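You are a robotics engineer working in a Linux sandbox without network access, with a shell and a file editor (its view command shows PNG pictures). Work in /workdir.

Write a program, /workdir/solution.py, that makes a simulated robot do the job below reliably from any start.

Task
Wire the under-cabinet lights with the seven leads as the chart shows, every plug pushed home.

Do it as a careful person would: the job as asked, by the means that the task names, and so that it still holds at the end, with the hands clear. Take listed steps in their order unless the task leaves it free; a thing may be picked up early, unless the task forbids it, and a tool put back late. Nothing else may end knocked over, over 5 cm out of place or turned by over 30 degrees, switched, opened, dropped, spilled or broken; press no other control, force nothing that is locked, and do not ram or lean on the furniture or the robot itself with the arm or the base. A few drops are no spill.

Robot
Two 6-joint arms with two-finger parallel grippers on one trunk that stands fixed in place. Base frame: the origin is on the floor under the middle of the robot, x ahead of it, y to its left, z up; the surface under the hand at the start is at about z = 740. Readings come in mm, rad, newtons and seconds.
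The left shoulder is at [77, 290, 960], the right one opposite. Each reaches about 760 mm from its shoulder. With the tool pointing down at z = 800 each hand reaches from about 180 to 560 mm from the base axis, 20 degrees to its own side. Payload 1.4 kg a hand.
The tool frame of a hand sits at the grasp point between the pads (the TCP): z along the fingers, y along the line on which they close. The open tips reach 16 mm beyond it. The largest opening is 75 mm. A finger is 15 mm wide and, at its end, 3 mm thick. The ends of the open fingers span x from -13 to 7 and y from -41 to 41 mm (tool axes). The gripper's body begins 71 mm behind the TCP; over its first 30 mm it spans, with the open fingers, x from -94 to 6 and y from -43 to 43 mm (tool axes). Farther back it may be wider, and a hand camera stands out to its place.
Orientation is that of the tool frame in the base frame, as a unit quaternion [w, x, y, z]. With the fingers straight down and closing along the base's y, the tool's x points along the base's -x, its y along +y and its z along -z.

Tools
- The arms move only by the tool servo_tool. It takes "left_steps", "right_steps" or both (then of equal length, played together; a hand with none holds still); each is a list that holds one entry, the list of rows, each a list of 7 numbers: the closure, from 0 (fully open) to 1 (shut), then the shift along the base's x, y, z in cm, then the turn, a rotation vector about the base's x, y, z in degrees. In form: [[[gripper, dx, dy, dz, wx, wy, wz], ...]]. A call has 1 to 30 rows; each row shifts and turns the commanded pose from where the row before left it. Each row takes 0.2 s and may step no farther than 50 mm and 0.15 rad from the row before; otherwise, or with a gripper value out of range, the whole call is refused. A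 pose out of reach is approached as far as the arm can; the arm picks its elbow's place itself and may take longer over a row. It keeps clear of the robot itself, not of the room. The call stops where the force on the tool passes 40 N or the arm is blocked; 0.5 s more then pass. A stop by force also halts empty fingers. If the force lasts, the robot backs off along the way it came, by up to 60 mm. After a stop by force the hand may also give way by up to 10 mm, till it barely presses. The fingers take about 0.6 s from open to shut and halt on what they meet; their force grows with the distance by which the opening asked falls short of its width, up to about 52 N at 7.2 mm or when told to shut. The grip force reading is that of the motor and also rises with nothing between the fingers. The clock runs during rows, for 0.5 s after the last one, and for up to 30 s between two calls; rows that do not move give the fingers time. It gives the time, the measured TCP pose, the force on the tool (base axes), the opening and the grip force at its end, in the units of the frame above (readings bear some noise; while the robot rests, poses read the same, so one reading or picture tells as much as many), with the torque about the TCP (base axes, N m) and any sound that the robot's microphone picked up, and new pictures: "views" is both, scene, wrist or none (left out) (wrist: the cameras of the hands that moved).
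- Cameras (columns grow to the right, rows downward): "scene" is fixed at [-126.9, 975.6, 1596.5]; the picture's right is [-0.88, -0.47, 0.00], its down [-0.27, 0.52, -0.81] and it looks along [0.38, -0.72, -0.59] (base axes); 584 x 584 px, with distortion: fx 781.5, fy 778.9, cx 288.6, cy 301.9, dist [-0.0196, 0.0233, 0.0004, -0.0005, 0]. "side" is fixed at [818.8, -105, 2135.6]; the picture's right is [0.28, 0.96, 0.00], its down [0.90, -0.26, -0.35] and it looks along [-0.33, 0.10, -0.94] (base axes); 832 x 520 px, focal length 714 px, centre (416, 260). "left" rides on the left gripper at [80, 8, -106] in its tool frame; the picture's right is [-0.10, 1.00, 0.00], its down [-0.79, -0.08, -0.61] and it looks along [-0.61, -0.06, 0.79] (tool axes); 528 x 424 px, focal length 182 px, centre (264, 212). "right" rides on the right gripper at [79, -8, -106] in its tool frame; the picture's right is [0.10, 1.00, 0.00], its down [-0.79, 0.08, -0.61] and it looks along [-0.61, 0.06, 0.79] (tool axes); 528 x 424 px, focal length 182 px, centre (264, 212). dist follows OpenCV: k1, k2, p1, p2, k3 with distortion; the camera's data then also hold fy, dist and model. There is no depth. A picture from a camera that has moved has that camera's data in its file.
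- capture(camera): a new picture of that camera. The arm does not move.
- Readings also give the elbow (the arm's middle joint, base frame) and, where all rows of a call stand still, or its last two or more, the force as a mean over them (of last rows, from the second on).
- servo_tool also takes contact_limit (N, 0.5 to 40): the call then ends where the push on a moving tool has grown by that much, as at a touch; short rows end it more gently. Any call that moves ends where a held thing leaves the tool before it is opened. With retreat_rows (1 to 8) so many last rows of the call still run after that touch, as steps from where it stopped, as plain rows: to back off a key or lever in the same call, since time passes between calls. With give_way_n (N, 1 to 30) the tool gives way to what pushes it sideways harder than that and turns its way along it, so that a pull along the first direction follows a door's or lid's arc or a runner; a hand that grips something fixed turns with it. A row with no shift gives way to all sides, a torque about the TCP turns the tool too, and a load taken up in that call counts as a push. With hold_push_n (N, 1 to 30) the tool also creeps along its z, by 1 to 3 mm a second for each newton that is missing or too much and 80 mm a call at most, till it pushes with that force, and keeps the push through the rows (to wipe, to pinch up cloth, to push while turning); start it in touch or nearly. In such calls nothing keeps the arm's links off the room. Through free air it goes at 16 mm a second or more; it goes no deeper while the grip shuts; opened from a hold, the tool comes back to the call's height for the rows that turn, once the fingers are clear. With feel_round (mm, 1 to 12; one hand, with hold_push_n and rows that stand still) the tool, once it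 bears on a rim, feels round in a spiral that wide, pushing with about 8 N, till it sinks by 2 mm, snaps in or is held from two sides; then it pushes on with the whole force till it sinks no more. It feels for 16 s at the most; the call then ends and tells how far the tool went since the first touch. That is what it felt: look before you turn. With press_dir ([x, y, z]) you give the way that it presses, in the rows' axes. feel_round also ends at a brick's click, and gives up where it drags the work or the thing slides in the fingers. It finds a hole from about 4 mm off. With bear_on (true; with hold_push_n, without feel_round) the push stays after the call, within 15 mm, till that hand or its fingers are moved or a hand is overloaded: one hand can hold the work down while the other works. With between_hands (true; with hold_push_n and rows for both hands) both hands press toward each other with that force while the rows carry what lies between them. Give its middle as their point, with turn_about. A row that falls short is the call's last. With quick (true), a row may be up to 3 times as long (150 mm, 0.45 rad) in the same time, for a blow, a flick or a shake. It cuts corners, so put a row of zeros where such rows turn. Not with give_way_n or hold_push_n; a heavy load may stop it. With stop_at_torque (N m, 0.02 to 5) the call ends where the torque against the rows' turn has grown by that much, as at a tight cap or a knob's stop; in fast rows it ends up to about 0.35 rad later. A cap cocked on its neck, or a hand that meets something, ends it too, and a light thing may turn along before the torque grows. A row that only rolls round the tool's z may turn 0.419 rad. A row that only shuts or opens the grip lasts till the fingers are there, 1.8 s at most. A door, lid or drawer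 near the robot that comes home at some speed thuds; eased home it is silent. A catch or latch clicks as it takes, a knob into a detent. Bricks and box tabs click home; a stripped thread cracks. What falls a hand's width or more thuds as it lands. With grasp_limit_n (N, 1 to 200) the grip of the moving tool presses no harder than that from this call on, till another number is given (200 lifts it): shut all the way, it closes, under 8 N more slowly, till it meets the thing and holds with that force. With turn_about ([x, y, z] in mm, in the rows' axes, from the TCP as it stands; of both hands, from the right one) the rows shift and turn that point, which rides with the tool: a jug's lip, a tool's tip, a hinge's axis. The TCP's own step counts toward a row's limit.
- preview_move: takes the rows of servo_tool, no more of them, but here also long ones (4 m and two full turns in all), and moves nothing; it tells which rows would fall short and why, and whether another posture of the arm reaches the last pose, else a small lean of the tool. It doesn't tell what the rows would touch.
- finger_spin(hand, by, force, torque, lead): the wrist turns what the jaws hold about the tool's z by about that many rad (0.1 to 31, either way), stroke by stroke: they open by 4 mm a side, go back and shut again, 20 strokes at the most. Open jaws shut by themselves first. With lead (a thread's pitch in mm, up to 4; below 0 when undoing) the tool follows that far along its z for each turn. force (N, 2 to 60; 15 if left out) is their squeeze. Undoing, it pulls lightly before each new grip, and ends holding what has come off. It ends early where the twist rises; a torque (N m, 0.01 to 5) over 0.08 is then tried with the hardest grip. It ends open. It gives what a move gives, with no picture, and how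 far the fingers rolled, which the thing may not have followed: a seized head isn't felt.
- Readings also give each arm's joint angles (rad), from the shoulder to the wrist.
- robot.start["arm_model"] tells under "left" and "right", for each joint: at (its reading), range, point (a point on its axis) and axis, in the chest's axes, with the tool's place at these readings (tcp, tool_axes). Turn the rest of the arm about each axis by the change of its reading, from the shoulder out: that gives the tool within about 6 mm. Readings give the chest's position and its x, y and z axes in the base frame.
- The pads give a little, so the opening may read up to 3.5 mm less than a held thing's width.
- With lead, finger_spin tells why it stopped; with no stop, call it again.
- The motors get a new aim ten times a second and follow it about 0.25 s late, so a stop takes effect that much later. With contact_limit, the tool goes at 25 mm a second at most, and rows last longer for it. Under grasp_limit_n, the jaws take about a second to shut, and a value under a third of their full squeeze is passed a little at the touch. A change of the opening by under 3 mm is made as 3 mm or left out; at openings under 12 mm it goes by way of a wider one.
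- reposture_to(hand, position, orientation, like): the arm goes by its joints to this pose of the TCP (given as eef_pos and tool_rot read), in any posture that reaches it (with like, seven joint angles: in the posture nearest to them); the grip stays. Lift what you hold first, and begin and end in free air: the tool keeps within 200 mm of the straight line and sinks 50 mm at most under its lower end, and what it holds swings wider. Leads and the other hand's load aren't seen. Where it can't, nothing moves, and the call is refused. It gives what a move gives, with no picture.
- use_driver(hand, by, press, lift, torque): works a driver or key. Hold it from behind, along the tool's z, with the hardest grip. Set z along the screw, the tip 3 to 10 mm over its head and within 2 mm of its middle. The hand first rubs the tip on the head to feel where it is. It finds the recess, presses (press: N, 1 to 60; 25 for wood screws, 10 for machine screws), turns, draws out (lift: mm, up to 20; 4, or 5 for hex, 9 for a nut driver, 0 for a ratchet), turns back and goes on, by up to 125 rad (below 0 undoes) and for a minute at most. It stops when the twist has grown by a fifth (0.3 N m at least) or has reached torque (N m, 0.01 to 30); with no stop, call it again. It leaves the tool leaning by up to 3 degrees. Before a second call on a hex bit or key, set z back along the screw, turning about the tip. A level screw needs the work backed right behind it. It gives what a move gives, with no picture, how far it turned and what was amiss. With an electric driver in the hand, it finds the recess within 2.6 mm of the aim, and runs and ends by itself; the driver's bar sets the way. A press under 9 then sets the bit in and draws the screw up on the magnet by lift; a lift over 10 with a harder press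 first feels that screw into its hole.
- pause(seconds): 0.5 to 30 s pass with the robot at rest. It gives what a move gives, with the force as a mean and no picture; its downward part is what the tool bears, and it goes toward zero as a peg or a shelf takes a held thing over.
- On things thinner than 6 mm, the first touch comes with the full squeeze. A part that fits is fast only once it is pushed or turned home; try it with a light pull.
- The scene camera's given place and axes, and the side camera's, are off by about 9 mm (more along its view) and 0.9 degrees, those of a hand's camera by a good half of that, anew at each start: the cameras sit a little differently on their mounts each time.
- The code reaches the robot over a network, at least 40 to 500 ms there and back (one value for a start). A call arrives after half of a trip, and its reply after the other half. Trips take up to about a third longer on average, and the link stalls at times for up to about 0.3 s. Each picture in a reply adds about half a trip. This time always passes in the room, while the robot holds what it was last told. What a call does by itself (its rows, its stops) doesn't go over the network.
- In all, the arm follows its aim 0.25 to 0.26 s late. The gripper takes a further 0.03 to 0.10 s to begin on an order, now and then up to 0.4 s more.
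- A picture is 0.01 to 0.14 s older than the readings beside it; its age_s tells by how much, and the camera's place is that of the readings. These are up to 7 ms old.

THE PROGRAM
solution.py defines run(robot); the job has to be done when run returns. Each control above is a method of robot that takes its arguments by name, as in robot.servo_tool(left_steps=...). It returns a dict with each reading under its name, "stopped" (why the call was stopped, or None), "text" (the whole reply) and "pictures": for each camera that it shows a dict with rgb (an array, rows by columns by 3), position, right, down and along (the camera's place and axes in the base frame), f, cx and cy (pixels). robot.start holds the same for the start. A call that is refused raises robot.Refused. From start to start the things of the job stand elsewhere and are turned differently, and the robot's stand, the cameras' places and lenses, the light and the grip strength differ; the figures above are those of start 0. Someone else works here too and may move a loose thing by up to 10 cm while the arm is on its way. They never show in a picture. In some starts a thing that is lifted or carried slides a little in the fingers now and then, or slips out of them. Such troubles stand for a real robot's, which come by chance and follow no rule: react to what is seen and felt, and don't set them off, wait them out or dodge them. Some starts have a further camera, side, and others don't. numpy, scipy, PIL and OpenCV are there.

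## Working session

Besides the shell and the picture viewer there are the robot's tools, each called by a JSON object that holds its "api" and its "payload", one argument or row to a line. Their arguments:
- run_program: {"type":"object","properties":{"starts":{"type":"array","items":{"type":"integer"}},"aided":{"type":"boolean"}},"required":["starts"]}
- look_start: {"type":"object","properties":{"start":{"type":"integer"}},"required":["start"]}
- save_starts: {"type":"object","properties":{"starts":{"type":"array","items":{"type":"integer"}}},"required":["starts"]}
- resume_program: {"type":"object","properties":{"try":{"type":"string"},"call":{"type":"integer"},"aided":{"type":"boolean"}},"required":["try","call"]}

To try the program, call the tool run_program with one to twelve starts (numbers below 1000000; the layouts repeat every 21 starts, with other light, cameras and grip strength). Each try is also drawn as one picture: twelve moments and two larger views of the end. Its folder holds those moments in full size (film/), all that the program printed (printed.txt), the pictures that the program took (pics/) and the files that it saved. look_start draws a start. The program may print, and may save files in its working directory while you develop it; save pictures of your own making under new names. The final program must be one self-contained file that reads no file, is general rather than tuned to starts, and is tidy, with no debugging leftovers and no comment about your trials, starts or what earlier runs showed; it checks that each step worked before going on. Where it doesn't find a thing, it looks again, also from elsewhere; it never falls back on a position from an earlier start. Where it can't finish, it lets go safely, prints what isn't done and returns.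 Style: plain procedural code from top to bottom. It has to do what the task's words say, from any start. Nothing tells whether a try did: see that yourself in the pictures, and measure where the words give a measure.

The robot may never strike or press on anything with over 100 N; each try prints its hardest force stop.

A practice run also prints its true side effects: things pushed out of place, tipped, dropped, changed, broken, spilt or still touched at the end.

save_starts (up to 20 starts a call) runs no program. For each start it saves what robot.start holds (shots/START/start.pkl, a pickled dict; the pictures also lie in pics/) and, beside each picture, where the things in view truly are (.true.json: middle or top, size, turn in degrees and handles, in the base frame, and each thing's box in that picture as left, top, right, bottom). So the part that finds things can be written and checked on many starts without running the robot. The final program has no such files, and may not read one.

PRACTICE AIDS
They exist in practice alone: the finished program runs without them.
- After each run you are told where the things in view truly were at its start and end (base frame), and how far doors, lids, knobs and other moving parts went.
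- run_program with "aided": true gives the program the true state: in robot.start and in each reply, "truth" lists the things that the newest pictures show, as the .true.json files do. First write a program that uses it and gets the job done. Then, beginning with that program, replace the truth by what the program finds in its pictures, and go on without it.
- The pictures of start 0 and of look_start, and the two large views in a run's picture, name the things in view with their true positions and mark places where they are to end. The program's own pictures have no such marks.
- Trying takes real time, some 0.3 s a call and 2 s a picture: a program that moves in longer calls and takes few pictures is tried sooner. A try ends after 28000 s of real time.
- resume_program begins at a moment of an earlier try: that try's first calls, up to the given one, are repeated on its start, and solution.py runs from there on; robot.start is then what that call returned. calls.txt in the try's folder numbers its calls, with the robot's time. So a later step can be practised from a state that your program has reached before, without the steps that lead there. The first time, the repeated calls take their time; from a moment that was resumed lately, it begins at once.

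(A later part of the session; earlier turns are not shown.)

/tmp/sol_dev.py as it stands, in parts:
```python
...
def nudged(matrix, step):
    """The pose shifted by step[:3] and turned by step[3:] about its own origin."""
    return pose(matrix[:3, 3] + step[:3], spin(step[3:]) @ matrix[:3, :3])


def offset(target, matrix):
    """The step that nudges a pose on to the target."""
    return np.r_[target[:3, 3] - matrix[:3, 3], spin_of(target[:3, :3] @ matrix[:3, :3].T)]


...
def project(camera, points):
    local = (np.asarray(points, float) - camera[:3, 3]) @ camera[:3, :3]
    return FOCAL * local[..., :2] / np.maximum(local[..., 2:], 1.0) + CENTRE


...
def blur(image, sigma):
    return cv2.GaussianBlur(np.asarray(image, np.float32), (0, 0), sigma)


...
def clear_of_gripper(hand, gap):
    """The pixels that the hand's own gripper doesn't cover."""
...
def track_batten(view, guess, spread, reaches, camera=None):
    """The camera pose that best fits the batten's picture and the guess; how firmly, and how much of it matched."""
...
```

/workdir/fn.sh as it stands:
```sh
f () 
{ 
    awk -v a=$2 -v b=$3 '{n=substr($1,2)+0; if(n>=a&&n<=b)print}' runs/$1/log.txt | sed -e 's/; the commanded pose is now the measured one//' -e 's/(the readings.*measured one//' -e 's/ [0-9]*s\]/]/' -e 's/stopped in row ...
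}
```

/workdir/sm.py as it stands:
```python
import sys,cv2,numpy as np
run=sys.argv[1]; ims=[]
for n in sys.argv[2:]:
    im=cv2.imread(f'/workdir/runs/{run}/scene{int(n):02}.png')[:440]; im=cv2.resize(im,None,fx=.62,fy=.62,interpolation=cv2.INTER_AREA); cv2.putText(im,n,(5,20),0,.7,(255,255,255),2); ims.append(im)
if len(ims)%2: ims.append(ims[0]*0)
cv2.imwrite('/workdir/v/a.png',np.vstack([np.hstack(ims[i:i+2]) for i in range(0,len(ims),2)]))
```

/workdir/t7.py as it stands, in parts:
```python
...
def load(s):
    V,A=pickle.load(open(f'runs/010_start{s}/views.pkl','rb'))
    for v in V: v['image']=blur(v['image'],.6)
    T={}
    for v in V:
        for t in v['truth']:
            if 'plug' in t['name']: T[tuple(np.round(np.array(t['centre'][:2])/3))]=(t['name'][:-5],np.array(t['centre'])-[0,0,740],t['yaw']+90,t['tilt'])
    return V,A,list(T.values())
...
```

View /workdir/v/a.png

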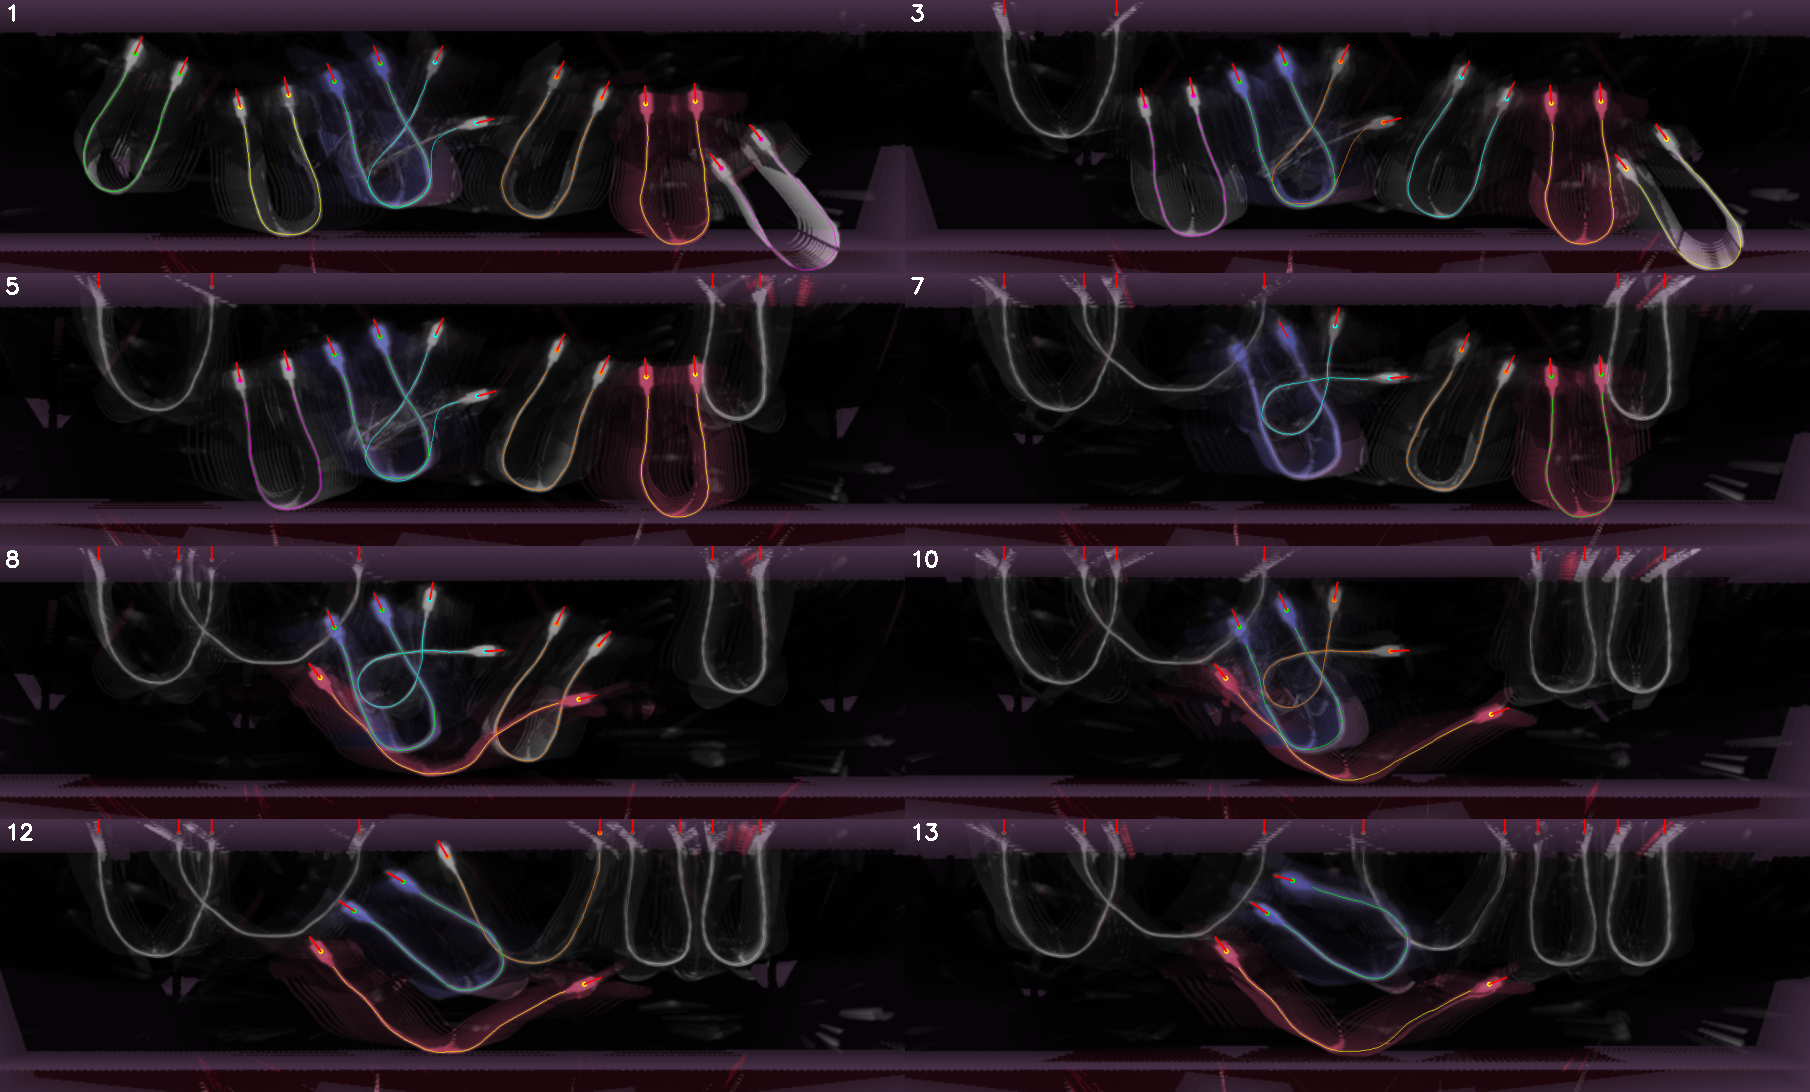

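```bash
cd /workdir; cat runs/019_start11/calls.txt | tail -12 | tr '\n' ';'; cat runs/019_start11/log.txt | cut -c1-150; cat > t13.py <<'E'
from dev import *
V=pickle.load(open('runs/019_start11/V.pkl','rb')); ims=[]
for y,im,cam,m in V[:3:2]:
    im=im[...,::-1].copy()
    for p in project(cam,EDGES[0]): cv2.circle(im,tuple(np.rint(p).astype(int).tolist()),1,(0,0,255),-1)
    ims.append(im[::-1,::-1])
cv2.imwrite('v/a.png',np.hstack(ims))
E
python t13.py; grep -h age runs/019_start11/pics/*right.json | head
```

```text
193 371.5 s servo_tool;194 375.1 s servo_tool;195 375.3 s capture;196 376.4 s servo_tool;197 377.2 s servo_tool;198 379.1 s servo_tool;199 382.1 s servo_tool;200 385.1 s servo_tool;201 388.0 s servo_tool;202 391.0 s servo_tool;203 393.9 s servo_tool;204 397.1 s servo_tool;[1 375s]     press 20.0 0.0 pin [12.0, -0.3, -0.2] ypr [-0.4, 0.6, -0.3] F [-3.2, 0.0, 0.9] gap 13.1
[2 375s]   !  taken
{"position": [446.8, -141.2, 938.6], "right": [-0.0557, 0.998, -0.031], "down": [0.6869, 0.0609, 0.7242], "along": [0.7246, 0.0191, -0.6889], "f": 181.8, "cx": 264.0, "cy": 212.0, "age_s": 0.039}
{"position": [476.2, -199.7, 919.5], "right": [-0.8827, 0.467, -0.0528], "down": [0.2492, 0.5605, 0.7898], "along": [0.3984, 0.684, -0.6111], "f": 181.8, "cx": 264.0, "cy": 212.0, "age_s": 0.045}
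{"position": [449.4, -266.3, 932.7], "right": [-0.0468, 0.9982, -0.0396], "down": [0.7137, 0.0611, 0.6979], "along": [0.699, 0.0044, -0.7151], "f": 181.8, "cx": 264.0, "cy": 212.0, "age_s": 0.027}
{"position": [478.4, -325.8, 918.2], "right": [-0.8836, 0.4655, -0.0525], "down": [0.2544, 0.571, 0.7805], "along": [0.3932, 0.6763, -0.6229], "f": 181.8, "cx": 264.0, "cy": 212.0, "age_s": 0.033}
{"position": [451.6, -322.4, 932.9], "right": [-0.0467, 0.998, -0.0414], "down": [0.7174, 0.0625, 0.6938], "along": [0.695, 0.0027, -0.719], "f": 181.8, "cx": 264.0, "cy": 212.0, "age_s": 0.039}
{"position": [478.3, -383.7, 919.8], "right": [-0.8838, 0.4651, -0.0514], "down": [0.2578, 0.5756, 0.776], "along": [0.3905, 0.6725, -0.6286], "f": 181.8, "cx": 264.0, "cy": 212.0, "age_s": 0.045}
{"position": [272.5, -437.3, 1003.7], "right": [-0.0485, 0.9975, -0.0519], "down": [0.7327, 0.0708, 0.6769], "along": [0.6788, -0.0052, -0.7343], "f": 181.8, "cx": 264.0, "cy": 212.0, "age_s": 0.029}
```

View /workdir/v/a.png

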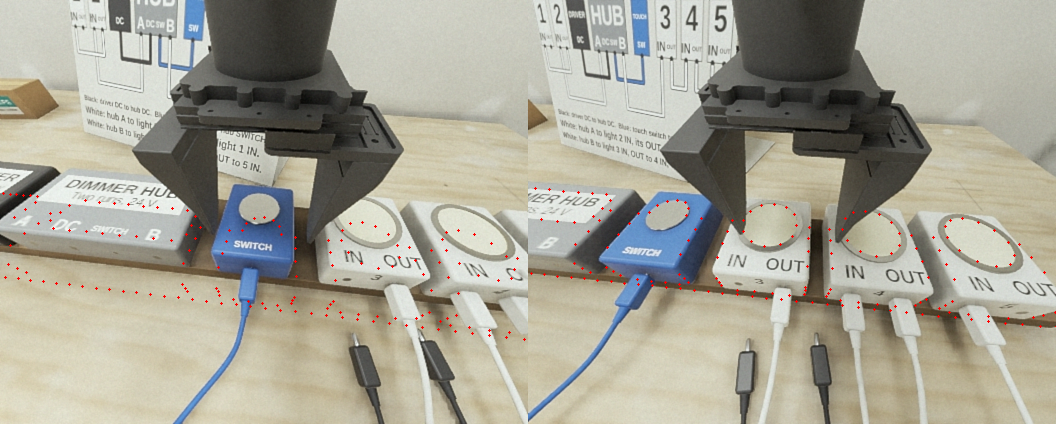

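```bash
cd /workdir; cat > t13.py <<'E'
from dev import *
ARM.update(pickle.load(open('/workdir/runs/015_start11/push193.pkl','rb'))[0])
V=pickle.load(open('runs/019_start11/V.pkl','rb'))
y,im,cam,m=V[0]; view={'image':blur(im,.6),'clear':clear_of_gripper('right',75)}
best=[]
for a in (-.12,-.06,0,.06,.12):
  for dx in (-20,0,20):
    c,f,mt,tr=track_batten(view,cam,np.diag([30**2]*3+[.2**2]*3),(12,9,6,4,3,2),nudged(cam,np.r_[dx,0,0,0,a,0])); best.append((mt,tr,offset(c,cam)*[1,1,1,57,57,57]))
print(max(best,key=lambda b:b[0]))
print(ARM['right']['rest'][1],cam[:3,2],V[2][2][:3,2])
E
python t13.py
```

```text
(107, 130, array([ -9.43,  -2.25, -10.51,  -1.11,   3.22,  -0.07]))
[ 1.03 -0.21 -0.18 -0.    0.   -0.  ] [ 0.69  0.06 -0.72] [ 0.67  0.05 -0.74]
```

```bash
cd /workdir; . fn.sh; for s in 0 3 5 11; do echo $s; grep -h crept runs/013_start$s/log.txt | sed -e 's/ [0-9]*s\] *crept pin//' -e 's/ ypr.*//' | awk '{gsub(/[\[\],]/,""); if($2>-8) printf "%s:%s,%s,%s  ",$1,$2,$3,$4}'; echo; done; f 013_start0 96 119 | grep -v press;  f 013_start3 426 450 | grep -v 'press 2'; f 013_start5 120 127
```

```text
0
25:-0.1,-0.5,-1.4  51:-0.7,-0.1,-0.4  77:0.5,-0.5,0.6  102:-2.3,0.7,-4.1  110:-2.1,0.7,-5.5  117:-0.5,0.0,0.6  142:0.3,-0.3,-0.0  166:1.2,0.1,1.2  209:-0.8,-0.8,-0.8  234:-0.0,-0.2,1.2  277:-0.2,0.3,0.8  302:1.0,-0.4,1.2  328:0.1,-0.1,2.3  373:1.8,0.8,-3.3  381:2.0,-0.3,-1.7  389:3.6,-0.2,2.2  419:2.1,-0.9,-0.4  517:0.9,-1.6,0.5  
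3
25:0.9,-0.4,-1.2  53:-1.7,0.6,-0.3  79:0.1,0.1,-0.8  106:0.5,0.3,2.2  131:-0.2,0.3,1.2  157:-0.7,0.2,0.3  183:-0.6,-0.1,-0.6  209:-1.4,-1.2,0.5  233:-0.2,0.1,0.4  260:2.7,0.8,-0.2  288:5.9,-0.2,-0.4  365:4.1,-0.3,-0.9  434:-1.4,1.4,-4.4  441:-1.4,-0.2,-5.1  448:0.8,-0.3,2.7  
5
24:1.2,-0.2,0.9  49:1.3,-0.0,0.1  75:-0.1,-0.4,-0.0  102:0.9,-0.8,0.8  127:-1.4,0.2,-4.6  134:-0.6,-0.2,0.4  162:-0.0,0.9,0.6  191:-0.2,-0.4,-0.3  218:2.7,-0.4,-0.6  246:0.8,-1.5,-1.5  
11
23:2.5,0.5,0.2  48:1.6,-0.4,0.3  76:1.5,0.3,0.7  102:-0.7,1.0,-3.8  110:-0.3,-0.3,-0.2  134:0.0,-0.6,0.6  162:-0.6,-0.8,-1.1  190:2.9,0.3,-0.5  491:2.0,0.8,10.1  499:2.3,1.1,10.5  649:0.1,-1.6,-0.8  860:-0.3,-1.0,-0.7  
[96]   take right {'tilt': 35.0, 'flip': 0.0, 'shift': 0.0, 'height': 3.0, 'gap': 27.0, 'room': 4.0, 'worth': 4.0} [-2.7, -0.0, -3
[97]     fit share 0.71 moved [0.3, 0.1, 0.1, -0.0, 2.1, -0.0] [-85.5, -426.8, 69.4] ypr [-0.4, -27.0, -0.2] 
[102]     crept pin [-2.3, 0.7, -4.1] ypr [0.1, -1.7, 0.1] F [-1.8, -0.5, 0.0]
[103]   MISSED
[105]     fit share 0.71 moved [0.1, 0.0, -0.1, -0.0, 0.4, 0.0] [-83.6, -425.5, 69.3] ypr [0.1, -25.1, 0.0] 
[110]     crept pin [-2.1, 0.7, -5.5] ypr [0.1, -1.9, 0.3] F [-0.5, -1.0, 0.3]
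[110]   MISSED
[112]     fit share 0.71 moved [-0.1, -0.1, 0.1, -0.0, 0.2, 0.0] [-83.7, -427.2, 69.9] ypr [-0.2, -24.8, -0.1] 
[117]     crept pin [-0.5, 0.0, 0.6] ypr [-0.2, -1.1, -0.2] F [-3.8, 0.3, 2.4]
[119]   !  heard: snap
[427]     settled 1.1 [-0.4, 0.5, -0.9]
[428]   take left {'tilt': 35.0, 'flip': 0.0, 'shift': 0.0, 'height': 3.0, 'gap': 27.0, 'room': 4.0, 'worth': 4.0} [-3.1, -0.0, -3
[429]     fit share 0.50 moved [0.7, -0.0, 0.9, -0.0, -1.6, 0.1] [-84.3, 275.6, 66.7] ypr [0.2, -23.1, 0.3] truth [-62.8, 275.2, 6
[434]     crept pin [-1.4, 1.4, -4.4] ypr [0.0, -1.5, -0.1] F [-3.8, -1.1, 0.6]
[434]   MISSED
[436]     fit share 0.30 moved [-0.3, 0.1, -0.3, -0.0, -0.2, -0.0] [-87.5, 277.8, 66.1] ypr [0.1, -24.6, -0.1] truth [-65.9, 277.2
[441]     crept pin [-1.4, -0.2, -5.1] ypr [0.3, -1.5, -0.2] F [-2.6, -0.6, 0.7]
[441]   MISSED
[443]     fit share 0.50 moved [-0.1, 0.1, -0.2, -0.0, -0.2, -0.0] [-87.8, 277.8, 65.4] ypr [-0.1, -24.6, -0.2] truth [-66.8, 277.
[448]     crept pin [0.8, -0.3, 2.7] ypr [0.2, -1.0, -0.1] F [-3.4, 0.7, 2.7]
[449]     press 11.5 -2.5 pin [4.9, -0.5, 2.7] ypr [-0.1, 0.9, 0.2] F [3.6, -0.2, -0.4]
[450]   !  heard: snap
[120]     settled 1.2 [0.9, -0.6, 0.4]
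[121]   take left {'tilt': 35.0, 'flip': 0.0, 'shift': 0.0, 'height': 3.0, 'gap': 27.0, 'room': 4.0, 'worth': 4.0} [-0.3, 0.0, -3.
[122]     fit share 0.67 moved [0.1, -0.2, 1.5, 0.0, -2.9, 0.2] [-86.2, 278.9, 69.0] ypr [-0.2, -22.1, -0.1] truth [-75.1, 276.5, 
[127]     crept pin [-1.4, 0.2, -4.6] ypr [-0.1, -1.3, 0.1] F [-1.8, 0.8, 0.3] gap 12.9
[127]   MISSED
```

```bash
cd /workdir; . fn.sh; f 013_start5 255 300 110| grep -v 'press 2\|settled'; python sm.py 013_start5 8 9 10 11
```

```text
[259] SCENE 10 whi?  whi (-45,-140,9 13d s1.13 t0.11)-4 IN c25 m95 | blu (-118,-90,7 75d s1.48 t0.55)-(-167,-2
[259] JOB white (-45,-140,9 13d s1.13 t0.11) -> 3 OUT
[260]     fit share 0.91 moved [-0.9, -0.6, 0.2, -2.5, 0.3, -5.8] [-46.1, -141.0, 9.4] ypr [7.2, -3.9, -2.5] t
[267]   take right {'tilt': 35.0, 'flip': 0.0, 'shift': 0.0, 'height': 3.0, 'gap': 27.0, 'room': 4.0, 'worth':
[268]     fit share 0.44 moved [0.9, -0.1, 0.9, -0.1, 0.6, 0.1] [-71.5, -209.8, 66.3] ypr [8.4, -21.3, 11.0] t
[273]   ! r 11 (right hand): the force on the tool passed its limit at 40 N (the readings are from after the s
[273]     crept pin [-28.4, 59.5, -16.3] ypr [8.3, -8.2, 11.9] F [-0.8, 3.0, 0.4]
[273]   MISSED
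[275]     fit share 0.56 moved [-0.1, -0.0, 0.0, 0.1, -0.8, -0.1] [-69.3, -222.1, 61.9] ypr [8.0, -20.0, 6.0] 
[280]   ! r 5 (right hand): the force on the tool passed its limit at 40 N (the readings are from after the st
[280]     crept pin [-35.4, 55.0, -11.9] ypr [7.2, -8.2, 11.4] F [-2.1, 2.1, 0.8] gap 12.9
[280]   MISSED
[282]     fit share 0.57 moved [-0.0, -0.0, 0.5, 0.3, -2.3, -0.3] [-69.2, -227.2, 63.2] ypr [7.4, -18.5, 5.3] 
[287]   ! r 10 (right hand): the force on the tool passed its limit at 41 N (the readings are from after the s
[287]     crept pin [-35.1, 49.6, -12.6] ypr [6.5, -10.0, 10.3] F [-0.5, 0.9, 1.0] gap 12.9
[287]   MISSED
[289]     fit share 0.50 moved [-0.0, -0.0, 0.1, 0.1, -0.7, -0.1] [-68.1, -230.8, 62.4] ypr [6.7, -20.1, 4.9] 
[294]     crept pin [-16.3, 29.9, -18.5] ypr [4.6, -6.1, 4.4] F [-18.0, 18.6, 10.4]
[294]   MISSED
[296]     fit share 0.50 moved [-0.0, -0.0, 0.1, 0.1, -0.7, -0.1] [-67.5, -234.1, 63.5] ypr [5.8, -20.4, 3.4] 
```

View /workdir/v/a.png

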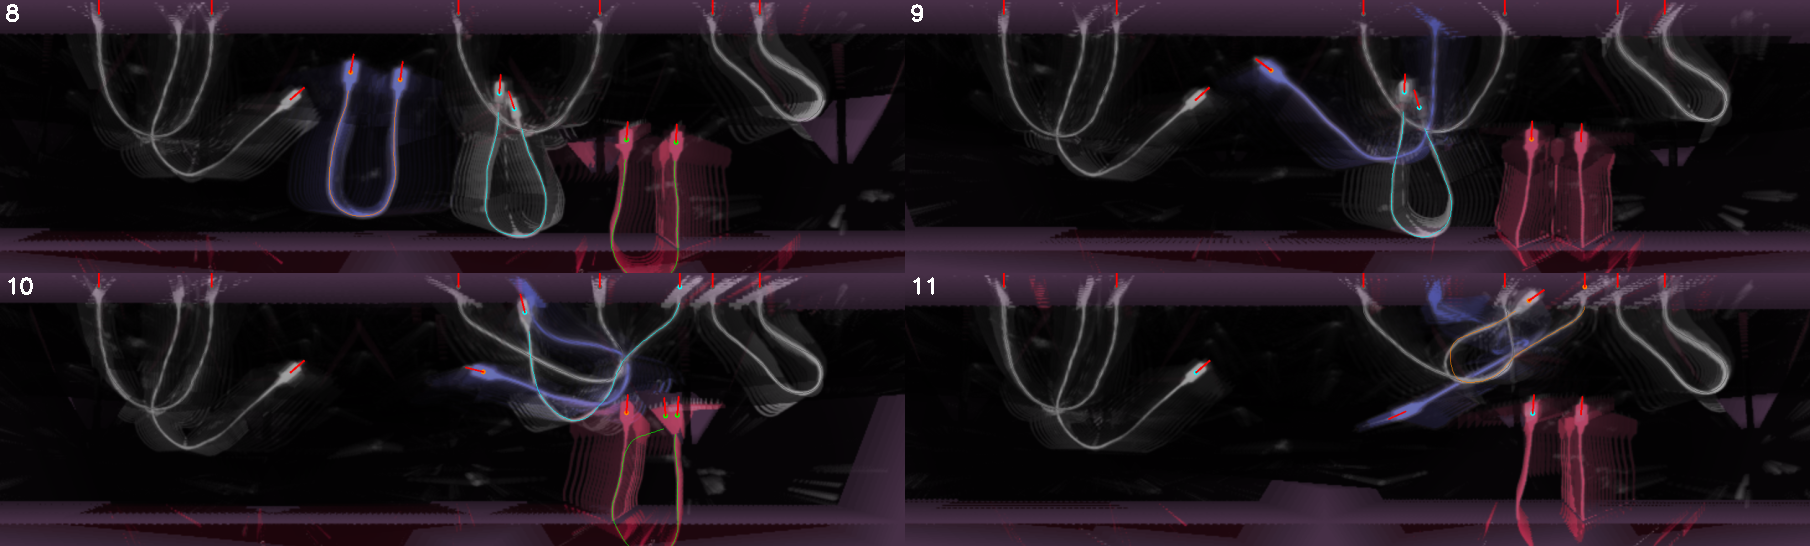

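```bash
cd /workdir; ls; wc -l src/*
```

```text
__pycache__
bfit.pkl
bfit.py
bfit2.pkl
build.py
dev.py
exp.py
exp2.py
fn.sh
kfit.py
kfit2.py
kin.py
lg.sh
lib0.py
mont.py
pfit.py
pics
runs
sc.py
sfm.py
shots
sm.py
solution.py
src
start0
t1.py
t10.py
t11.py
t12.py
t13.py
t2.py
t3.py
t4.py
t5.py
t6.py
t7.py
t8.py
t9.py
trace_.py
v
  239 src/a_core.py
  266 src/b_batten.py
  121 src/c_motion.py
  330 src/d_leads.py
  194 src/e_handling.py
  160 src/f_plan.py
 1310 total
```

```bash
cd /workdir; cat src/a_core.py src/c_motion.py
```

```text
"""Wires the under-cabinet lights as the chart shows.

All places are in the batten's frame, in mm: x = 0 on the faces that bear the sockets,
y = 0 at the middle of the hub, z = 0 on the table. Poses are 4 x 4 matrices.
"""
import cv2
import numpy as np
from scipy.spatial.transform import Rotation

HANDS = ("left", "right")
SIDE = {"left": 1.0, "right": -1.0}
ARM = {}

# The units on the batten: middle (y), half width, colour.
UNITS = [(354.9, 38.3, "light"), (258.0, 38.3, "light"), (152.1, 53.7, "driver"), (0.0, 83.0, "hub"),
         (-147.0, 33.4, "switch"), (-251.0, 38.3, "light"), (-347.8, 38.3, "light"), (-444.6, 38.3, "light")]
SOCKETS = {"1 IN": 374.9, "1 OUT": 334.9, "2 IN": 278.0, "2 OUT": 238.0, "driver DC": 152.1,
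           "hub A": 60.0, "hub DC": 20.0, "hub SWITCH": -20.0, "hub B": -60.0, "touch switch": -147.0,
           "3 IN": -231.0, "3 OUT": -271.0, "4 IN": -327.8, "4 OUT": -367.8, "5 IN": -424.6, "5 OUT": -464.6}
SOCKET_Z = 41.0
# The chart: a lead's colour, its socket on the left and its socket on the right.
JOINS = [("white", "1 IN", "2 OUT"), ("white", "2 IN", "hub A"), ("black", "driver DC", "hub DC"),
         ("blue", "hub SWITCH", "touch switch"), ("white", "hub B", "3 IN"), ("white", "3 OUT", "4 IN"),
         ("white", "4 OUT", "5 IN")]
TINT = {"light": (200, 198, 192), "hub": (135, 137, 140), "driver": (58, 56, 54), "switch": (50, 100, 175),
        "batten": (115, 85, 55), "table": (205, 190, 160), "label": (230, 230, 230),
        "steel": (160, 158, 150), "lens": (225, 222, 200)}
FOCAL = 181.8
CENTRE = np.array([263.5, 211.5])
CORNER = np.array([527, 423])
FINGER_END = 2.5


# ---------------------------------------------------------------- poses

def pose(place=(0, 0, 0), axes=None):
    matrix = np.eye(4)
    matrix[:3, 3] = place
    if axes is not None:
        matrix[:3, :3] = axes
    return matrix


def spin(vector):
    return cv2.Rodrigues(np.asarray(vector, float))[0]


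def spin_of(axes):
    return Rotation.from_matrix(axes).as_rotvec()


def heading_axes(yaw, pitch=0.0, roll=0.0):
    """Axes whose x is turned by yaw and raised by pitch (degrees)."""
    return Rotation.from_euler("ZYX", [yaw, -pitch, roll], degrees=True).as_matrix()


def hand_pose(place, yaw, tilt):
    """Fingertips at this place, pointing down and leaning forward by tilt."""
    return pose(place, heading_axes(yaw, tilt) @ np.diag([-1.0, 1.0, -1.0]))


def inverse(matrix):
    return pose(-matrix[:3, 3] @ matrix[:3, :3], matrix[:3, :3].T)


def carry_points(matrix, points):
    return np.asarray(points, float) @ matrix[:3, :3].T + matrix[:3, 3]


def nudged(matrix, step):
    """The pose shifted by step[:3] and turned by step[3:] about its own origin."""
    return pose(matrix[:3, 3] + step[:3], spin(step[3:]) @ matrix[:3, :3])


def offset(target, matrix):
    """The step that nudges a pose on to the target."""
    return np.r_[target[:3, 3] - matrix[:3, 3], spin_of(target[:3, :3] @ matrix[:3, :3].T)]


def yaw_of(vector):
    return np.degrees(np.arctan2(vector[1], vector[0]))


def wrap(degrees):
    return (degrees + 180.0) % 360.0 - 180.0


def unit(vectors):
    return vectors / (np.linalg.norm(vectors, axis=-1, keepdims=True) + 1e-9)


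def cross_matrix(v):
    return np.array([[0, -v[2], v[1]], [v[2], 0, -v[0]], [-v[1], v[0], 0]])


# ---------------------------------------------------------------- the arms

JOINTS = [0, 1, 3, 4, 5, 6]
# What sets a true camera pose apart from the read one: the place of the arm's base (6), the camera's
# seat (6), the joints' zeros (6), their sag under load (4) and the play of the first joint (1).
ERROR_MEAN = np.r_[-510, 0, -742, 0, -0.015, 0, np.zeros(12), np.radians([0.05, 0.03, 0.33, 0.85, -0.1])]
ERROR_SPREAD = np.r_[200, 200, 10, 0.008, 0.012, 0.02, [5] * 3, [0.007] * 3,
                     np.radians([0.7, 0.7, 0.7, 2, 2, 4]), np.radians([0.04, 0.06, 0.15, 0.4, 0.05])]
UNMODELLED = np.diag([0.7 ** 2] * 3 + [0.0025 ** 2] * 3)


def chain(hand, angles):
    """Joint axes, points on them and the tool's pose in the base frame."""
    model = ARM[hand]["model"]
    frame, axes, points = pose(ARM[hand]["chest"]), [], []
    for joint, angle in zip(JOINTS, angles):
        axis, point = unit(np.array(model["axis"][joint])), np.array(model["point"][joint])
        axes.append(frame[:3, :3] @ axis)
        points.append(carry_points(frame, point))
        turn = spin(axis * (angle - model["at"][joint]))
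        frame = frame @ pose(point - turn @ point, turn)
    tool = pose(model["tcp"], Rotation.from_matrix(np.transpose(model["tool_axes"])).as_matrix())
    return np.array(axes), np.array(points), frame @ tool


def joints_for(hand, tool, angles=None):
    """Joint angles for a pose in the base frame, and whether they reach it with some room to spare."""
    limits = np.array(ARM[hand]["model"]["range"])[JOINTS]
    low, high = limits[:, 0] + 0.04, limits[:, 1] - 0.04
    low[2] = 0.55
    if angles is None:
        angles = [-SIDE[hand] * np.arctan2(tool[1, 3] - 300 * SIDE[hand], tool[0, 3] - 60), 0.6, 1.6, 0.6, 1.57, 0]
    angles = np.array(angles, float)
    scale = np.array([1, 1, 1, 200, 200, 200.0])
    for _ in range(25):
        axes, points, now = chain(hand, angles)
        miss = offset(tool, now) * scale
        if np.linalg.norm(miss) < 0.05:
            return angles, True
        slope = np.c_[np.cross(axes, now[:3, 3] - points), axes].T * scale[:, None]
        step = np.linalg.solve(slope.T @ slope + 4 * np.eye(6), slope.T @ miss)
        angles = np.clip(angles + step / max(1.0, 2 * np.abs(step).max()), low, high)
    return angles, False


def posture(hand, angles, tool, swing):
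    """All that the error model needs to know of a posture."""
    axes, points, _ = chain(hand, angles)
    masses = [(1, 0.9, (points[1] + points[2]) / 2), (2, 1.0, (points[2] + points[3]) / 2),
              (3, 0.45, (points[3] + points[4]) / 2), (4, 0.4, points[5]), (5, 0.6, points[5] + 50 * tool[:3, 2])]
    bend = np.c_[np.eye(6), np.zeros((6, 5))]
    for joint in range(1, 5):
        lever = sum(mass * (place - points[joint]) for link, mass, place in masses if link >= joint) / 1000
        bend[joint, 5 + joint] = 9.81 * (axes[joint][1] * lever[0] - axes[joint][0] * lever[1])
    bend[0, 10] = swing
    return {"axes": axes, "points": points, "bend": bend, "tool": tool}


def true_camera(hand, state):
    """The camera's pose in the batten's frame, and its slope with respect to the arm's errors."""
    errors = ARM[hand]["errors"]
    base = nudged(np.eye(4), errors[:6])
    frame = base
    for axis, point, angle in zip(state["axes"], state["points"], state["bend"] @ errors[12:]):
        turn = spin(axis * angle)
        frame = frame @ pose(point - turn @ point, turn)
    camera = frame @ state["tool"] @ ARM[hand]["mount"] @ nudged(np.eye(4), errors[6:12])
    axes, points = state["axes"] @ base[:3, :3].T, carry_points(base, state["points"])
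    slope = np.zeros((6, len(errors)))
    slope[:, :6] = np.eye(6)
    slope[:3, 3:6] = -cross_matrix(camera[:3, 3] - base[:3, 3])
    slope[:3, 6:9] = slope[3:, 9:12] = camera[:3, :3]
    slope[:, 12:] = np.c_[np.cross(axes, camera[:3, 3] - points), axes].T @ state["bend"]
    return camera, slope


def calibrate(hand):
    """Fits the arm's errors to all sightings of the batten so far."""
    arm = ARM[hand]
    for _ in range(2 if len(arm["sightings"]) > 6 else 4):
        weight = np.diag(ERROR_SPREAD ** -2.0)
        pull = weight @ (ERROR_MEAN - arm["errors"])
        for state, seen, spread in arm["sightings"][:8] + arm["sightings"][8:][-50:]:
            camera, slope = true_camera(hand, state)
            miss, trust = offset(seen, camera), np.linalg.inv(spread + UNMODELLED)
            if len(arm["sightings"]) > 8:
                trust = trust / (1 + miss @ trust @ miss / 40)
            weight += slope.T @ trust @ slope
            pull += slope.T @ trust @ miss
        arm["doubt"] = np.linalg.inv(weight)
        arm["errors"] = arm["errors"] + arm["doubt"] @ pull


def camera_at(hand, state):
    """The modelled camera pose, set right by the latest sighting if that was near by."""
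    camera = true_camera(hand, state)[0]
    near, rest = ARM[hand]["rest"]
    apart = offset(camera, near) / [90, 90, 90, 0.4, 0.4, 0.4]
    return camera @ nudged(np.eye(4), rest * np.exp(-apart @ apart))


def tips(hand):
    """Where the fingertips truly are."""
    return camera_at(hand, ARM[hand]["state"]) @ ARM[hand]["tips"]


def reading_for(hand, target):
    """The tool pose that is read when the fingertips are at the target, its joint angles, and if it's in reach."""
    arm = ARM[hand]
    base = nudged(np.eye(4), arm["errors"][:6])
    tool, angles = inverse(base) @ target @ inverse(arm["mount"] @ arm["tips"]), None
    for _ in range(3):
        angles, within = joints_for(hand, tool, angles)
        swing = np.sign(angles[0] - arm["angles"][0]) if abs(angles[0] - arm["angles"][0]) > 0.006 else arm["swing"]
        tool = tool @ inverse(camera_at(hand, posture(hand, angles, tool, swing)) @ arm["tips"]) @ target
    return tool, angles, within


def take_readings(reply):
    for hand in HANDS:
        arm = ARM[hand]
        w, x, y, z = reply[hand + "_tool_rot"]
        arm["tool"] = pose(reply[hand + "_eef_pos"], Rotation.from_quat([x, y, z, w]).as_matrix())
        angles = np.array(reply[hand + "_joint angles"])[JOINTS]
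        if abs(angles[0] - arm.get("angles", angles)[0]) > 0.005:
            arm["swing"] = np.sign(angles[0] - arm["angles"][0])
        arm["angles"] = angles
        arm["state"] = posture(hand, angles, arm["tool"], arm["swing"])
        arm["gap"] = reply[hand + "_finger_gap"]
        arm["force"] = np.array(reply[hand + "_contact_force"])


def set_up_arms(start):
    for hand in HANDS:
        ARM[hand] = {"model": start["arm_model"][hand], "chest": np.array(start["chest position"]), "swing": 0.0,
                     "errors": ERROR_MEAN.copy(), "doubt": np.diag(ERROR_SPREAD ** 2), "sightings": [],
                     "rest": (np.eye(4), np.zeros(6)), "closure": 0.0}
    take_readings(start)
    for hand in HANDS:
        arm, picture = ARM[hand], start["pictures"][hand]
        axes = Rotation.from_matrix(np.transpose([picture["right"], picture["down"], picture["along"]])).as_matrix()
        arm["mount"] = inverse(arm["tool"]) @ pose(picture["position"], axes)
        arm["tips"] = inverse(arm["mount"]) @ pose([7.4, 0, 13.5])
        arm["aim"] = arm["tool"]


# ---------------------------------------------------------------- moving and looking

CLEAR_HEIGHT = 75.0


def play(robot, paths, pace=40.0, rest=0, pictures=False, **options):
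    """Runs the hands along their lists of base-frame poses, all in one call if it holds them."""
    rows = {}
    for hand, path in paths.items():
        arm, rows[hand] = ARM[hand], []
        for aim in path:
            step = offset(aim, arm["aim"])
            count = int(np.ceil(max(np.linalg.norm(step[:3]) / pace, np.linalg.norm(step[3:]) / 0.13, 0.1)))
            rows[hand] += [[arm["closure"], *step[:3] / count / 10, *np.degrees(step[3:]) / count]] * count
            arm["aim"] = aim
    length = max(map(len, rows.values())) + rest
    for hand in rows:
        rows[hand] += [[ARM[hand]["closure"], 0, 0, 0, 0, 0, 0]] * (length - len(rows[hand]))
    for first in range(0, length, 30):
        steps = {hand + "_steps": [np.array(rows[hand][first:first + 30], float).tolist()] for hand in rows}
        if pictures and first + 30 >= length:
            steps["views"] = "wrist"
        reply = robot.servo_tool(**steps, **options)
        take_readings(reply)
        if reply["stopped"]:
            for hand in rows:
                ARM[hand]["aim"] = ARM[hand]["tool"]
            break
    return reply


def move(robot, hand, *targets, **options):
    """Moves the fingertips through these poses."""
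    return play(robot, {hand: [reading_for(hand, target)[0] for target in targets]}, **options)


def settle(robot, hand, target, within=0.6, tries=5):
    """Steers out what the joints' friction leaves of a move; gives the distance that remains."""
    arm = ARM[hand]
    for _ in range(tries):
        miss = offset(reading_for(hand, target)[0], arm["tool"])
        if np.linalg.norm(miss[:3]) < within and np.linalg.norm(miss[3:]) < 0.012:
            break
        play(robot, {hand: [nudged(arm["aim"], miss)]})
    return np.linalg.norm(offset(target, tips(hand))[:3])


def creep(robot, hand, targets, **options):
    """Goes on through poses that lie in a line, a call each. While no joint turns back, friction holds
    the hand behind its aim by much the same amount, which is learned on the way and added."""
    arm, lags = ARM[hand], []
    for target in targets:
        lags.append(offset(arm["aim"], arm["tool"]))
        play(robot, {hand: [nudged(reading_for(hand, target)[0], np.mean(lags[-3:], 0))]}, **options)


def set_gap(hand, gap):
    ARM[hand]["closure"] = float(np.clip(1 - gap / 75.0, 0, 1))


def view_from(robot, hand, reply=None):
    if reply is None or hand not in (reply.get("pictures") or {}):
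        reply = robot.capture(camera=hand)
    return new_view(hand, reply["pictures"][hand])


def look(robot, hand, reply=None):
    view = view_from(robot, hand, reply)
    place_view(view)
    return view


def from_base(hand, place):
    return carry_points(nudged(np.eye(4), ARM[hand]["errors"][:6]), place)


def shifted(matrix, x=0.0, y=0.0, z=0.0):
    return pose([x, y, z]) @ matrix


def yaw_and_tilt(hand, target):
    """The yaw of a fingertip pose, counted without a jump within the wrist's range, and its tilt."""
    straight = yaw_of(target[:3, 3] - from_base(hand, [60, 300 * SIDE[hand], 0]))
    yaw = straight + wrap(yaw_of(target[:3, 1]) - 90 - straight)
    return yaw, np.degrees(np.arctan2(target[:3, 2] @ heading_axes(yaw)[:, 0], -target[2, 2]))


def route(hand, target, height=CLEAR_HEIGHT):
    """Fingertip poses that lead up, across and down to the target."""
    now = tips(hand)
    first, last = (np.r_[matrix[:3, 3], yaw_and_tilt(hand, matrix)] for matrix in (now, target))
    if np.linalg.norm((last - first)[[0, 1, 3]]) < 25:
        return [target]
    first[2], last[2] = max(first[2], height), max(last[2], height)
    count = int(np.ceil(max(np.linalg.norm((last - first)[:3]) / 160, abs(last[3] - first[3]) / 45)))
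    path = [hand_pose(stage[:3], *stage[3:]) for stage in np.linspace(first, last, count + 1)]
    return path[int(now[2, 3] > height - 10):len(path) - int(target[2, 3] >= height)] + [target]


def travel(robot, targets, height=CLEAR_HEIGHT, **options):
    """Takes each of these hands to its target, over what lies on the table."""
    return play(robot, {hand: [reading_for(hand, stage)[0] for stage in route(hand, target, height)]
                        for hand, target in targets.items()}, **options)


def parking(hand):
    return hand_pose([*from_base(hand, [330, 430 * SIDE[hand], 0])[:2], 150], 0, 0)


def reachable(hand, target):
    """Whether the hand gets to this pose and to just above it, clear of the batten."""
    if np.linalg.norm(target[:2, 3] - from_base(hand, [60, 300 * SIDE[hand], 0])[:2]) > 650:
        return False
    camera = (target @ inverse(ARM[hand]["tips"]))[:3, 3]
    gripper = carry_points(target, [(x, y * side, z) for side in (1, -1) for x, y, z in
                                    [(0, 16, 0), (-22, 22, -22), (0, 22, -22), (-100, 45, -80), (0, 45, -80)]])
    if (camera[0] > -70 and camera[2] < 95) or camera[2] < 42 or np.any((gripper[:, 0] > -3) & (gripper[:, 2] < 64)):
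        return False
    return reading_for(hand, target)[2] and reading_for(hand, shifted(target, z=35))[2]
```

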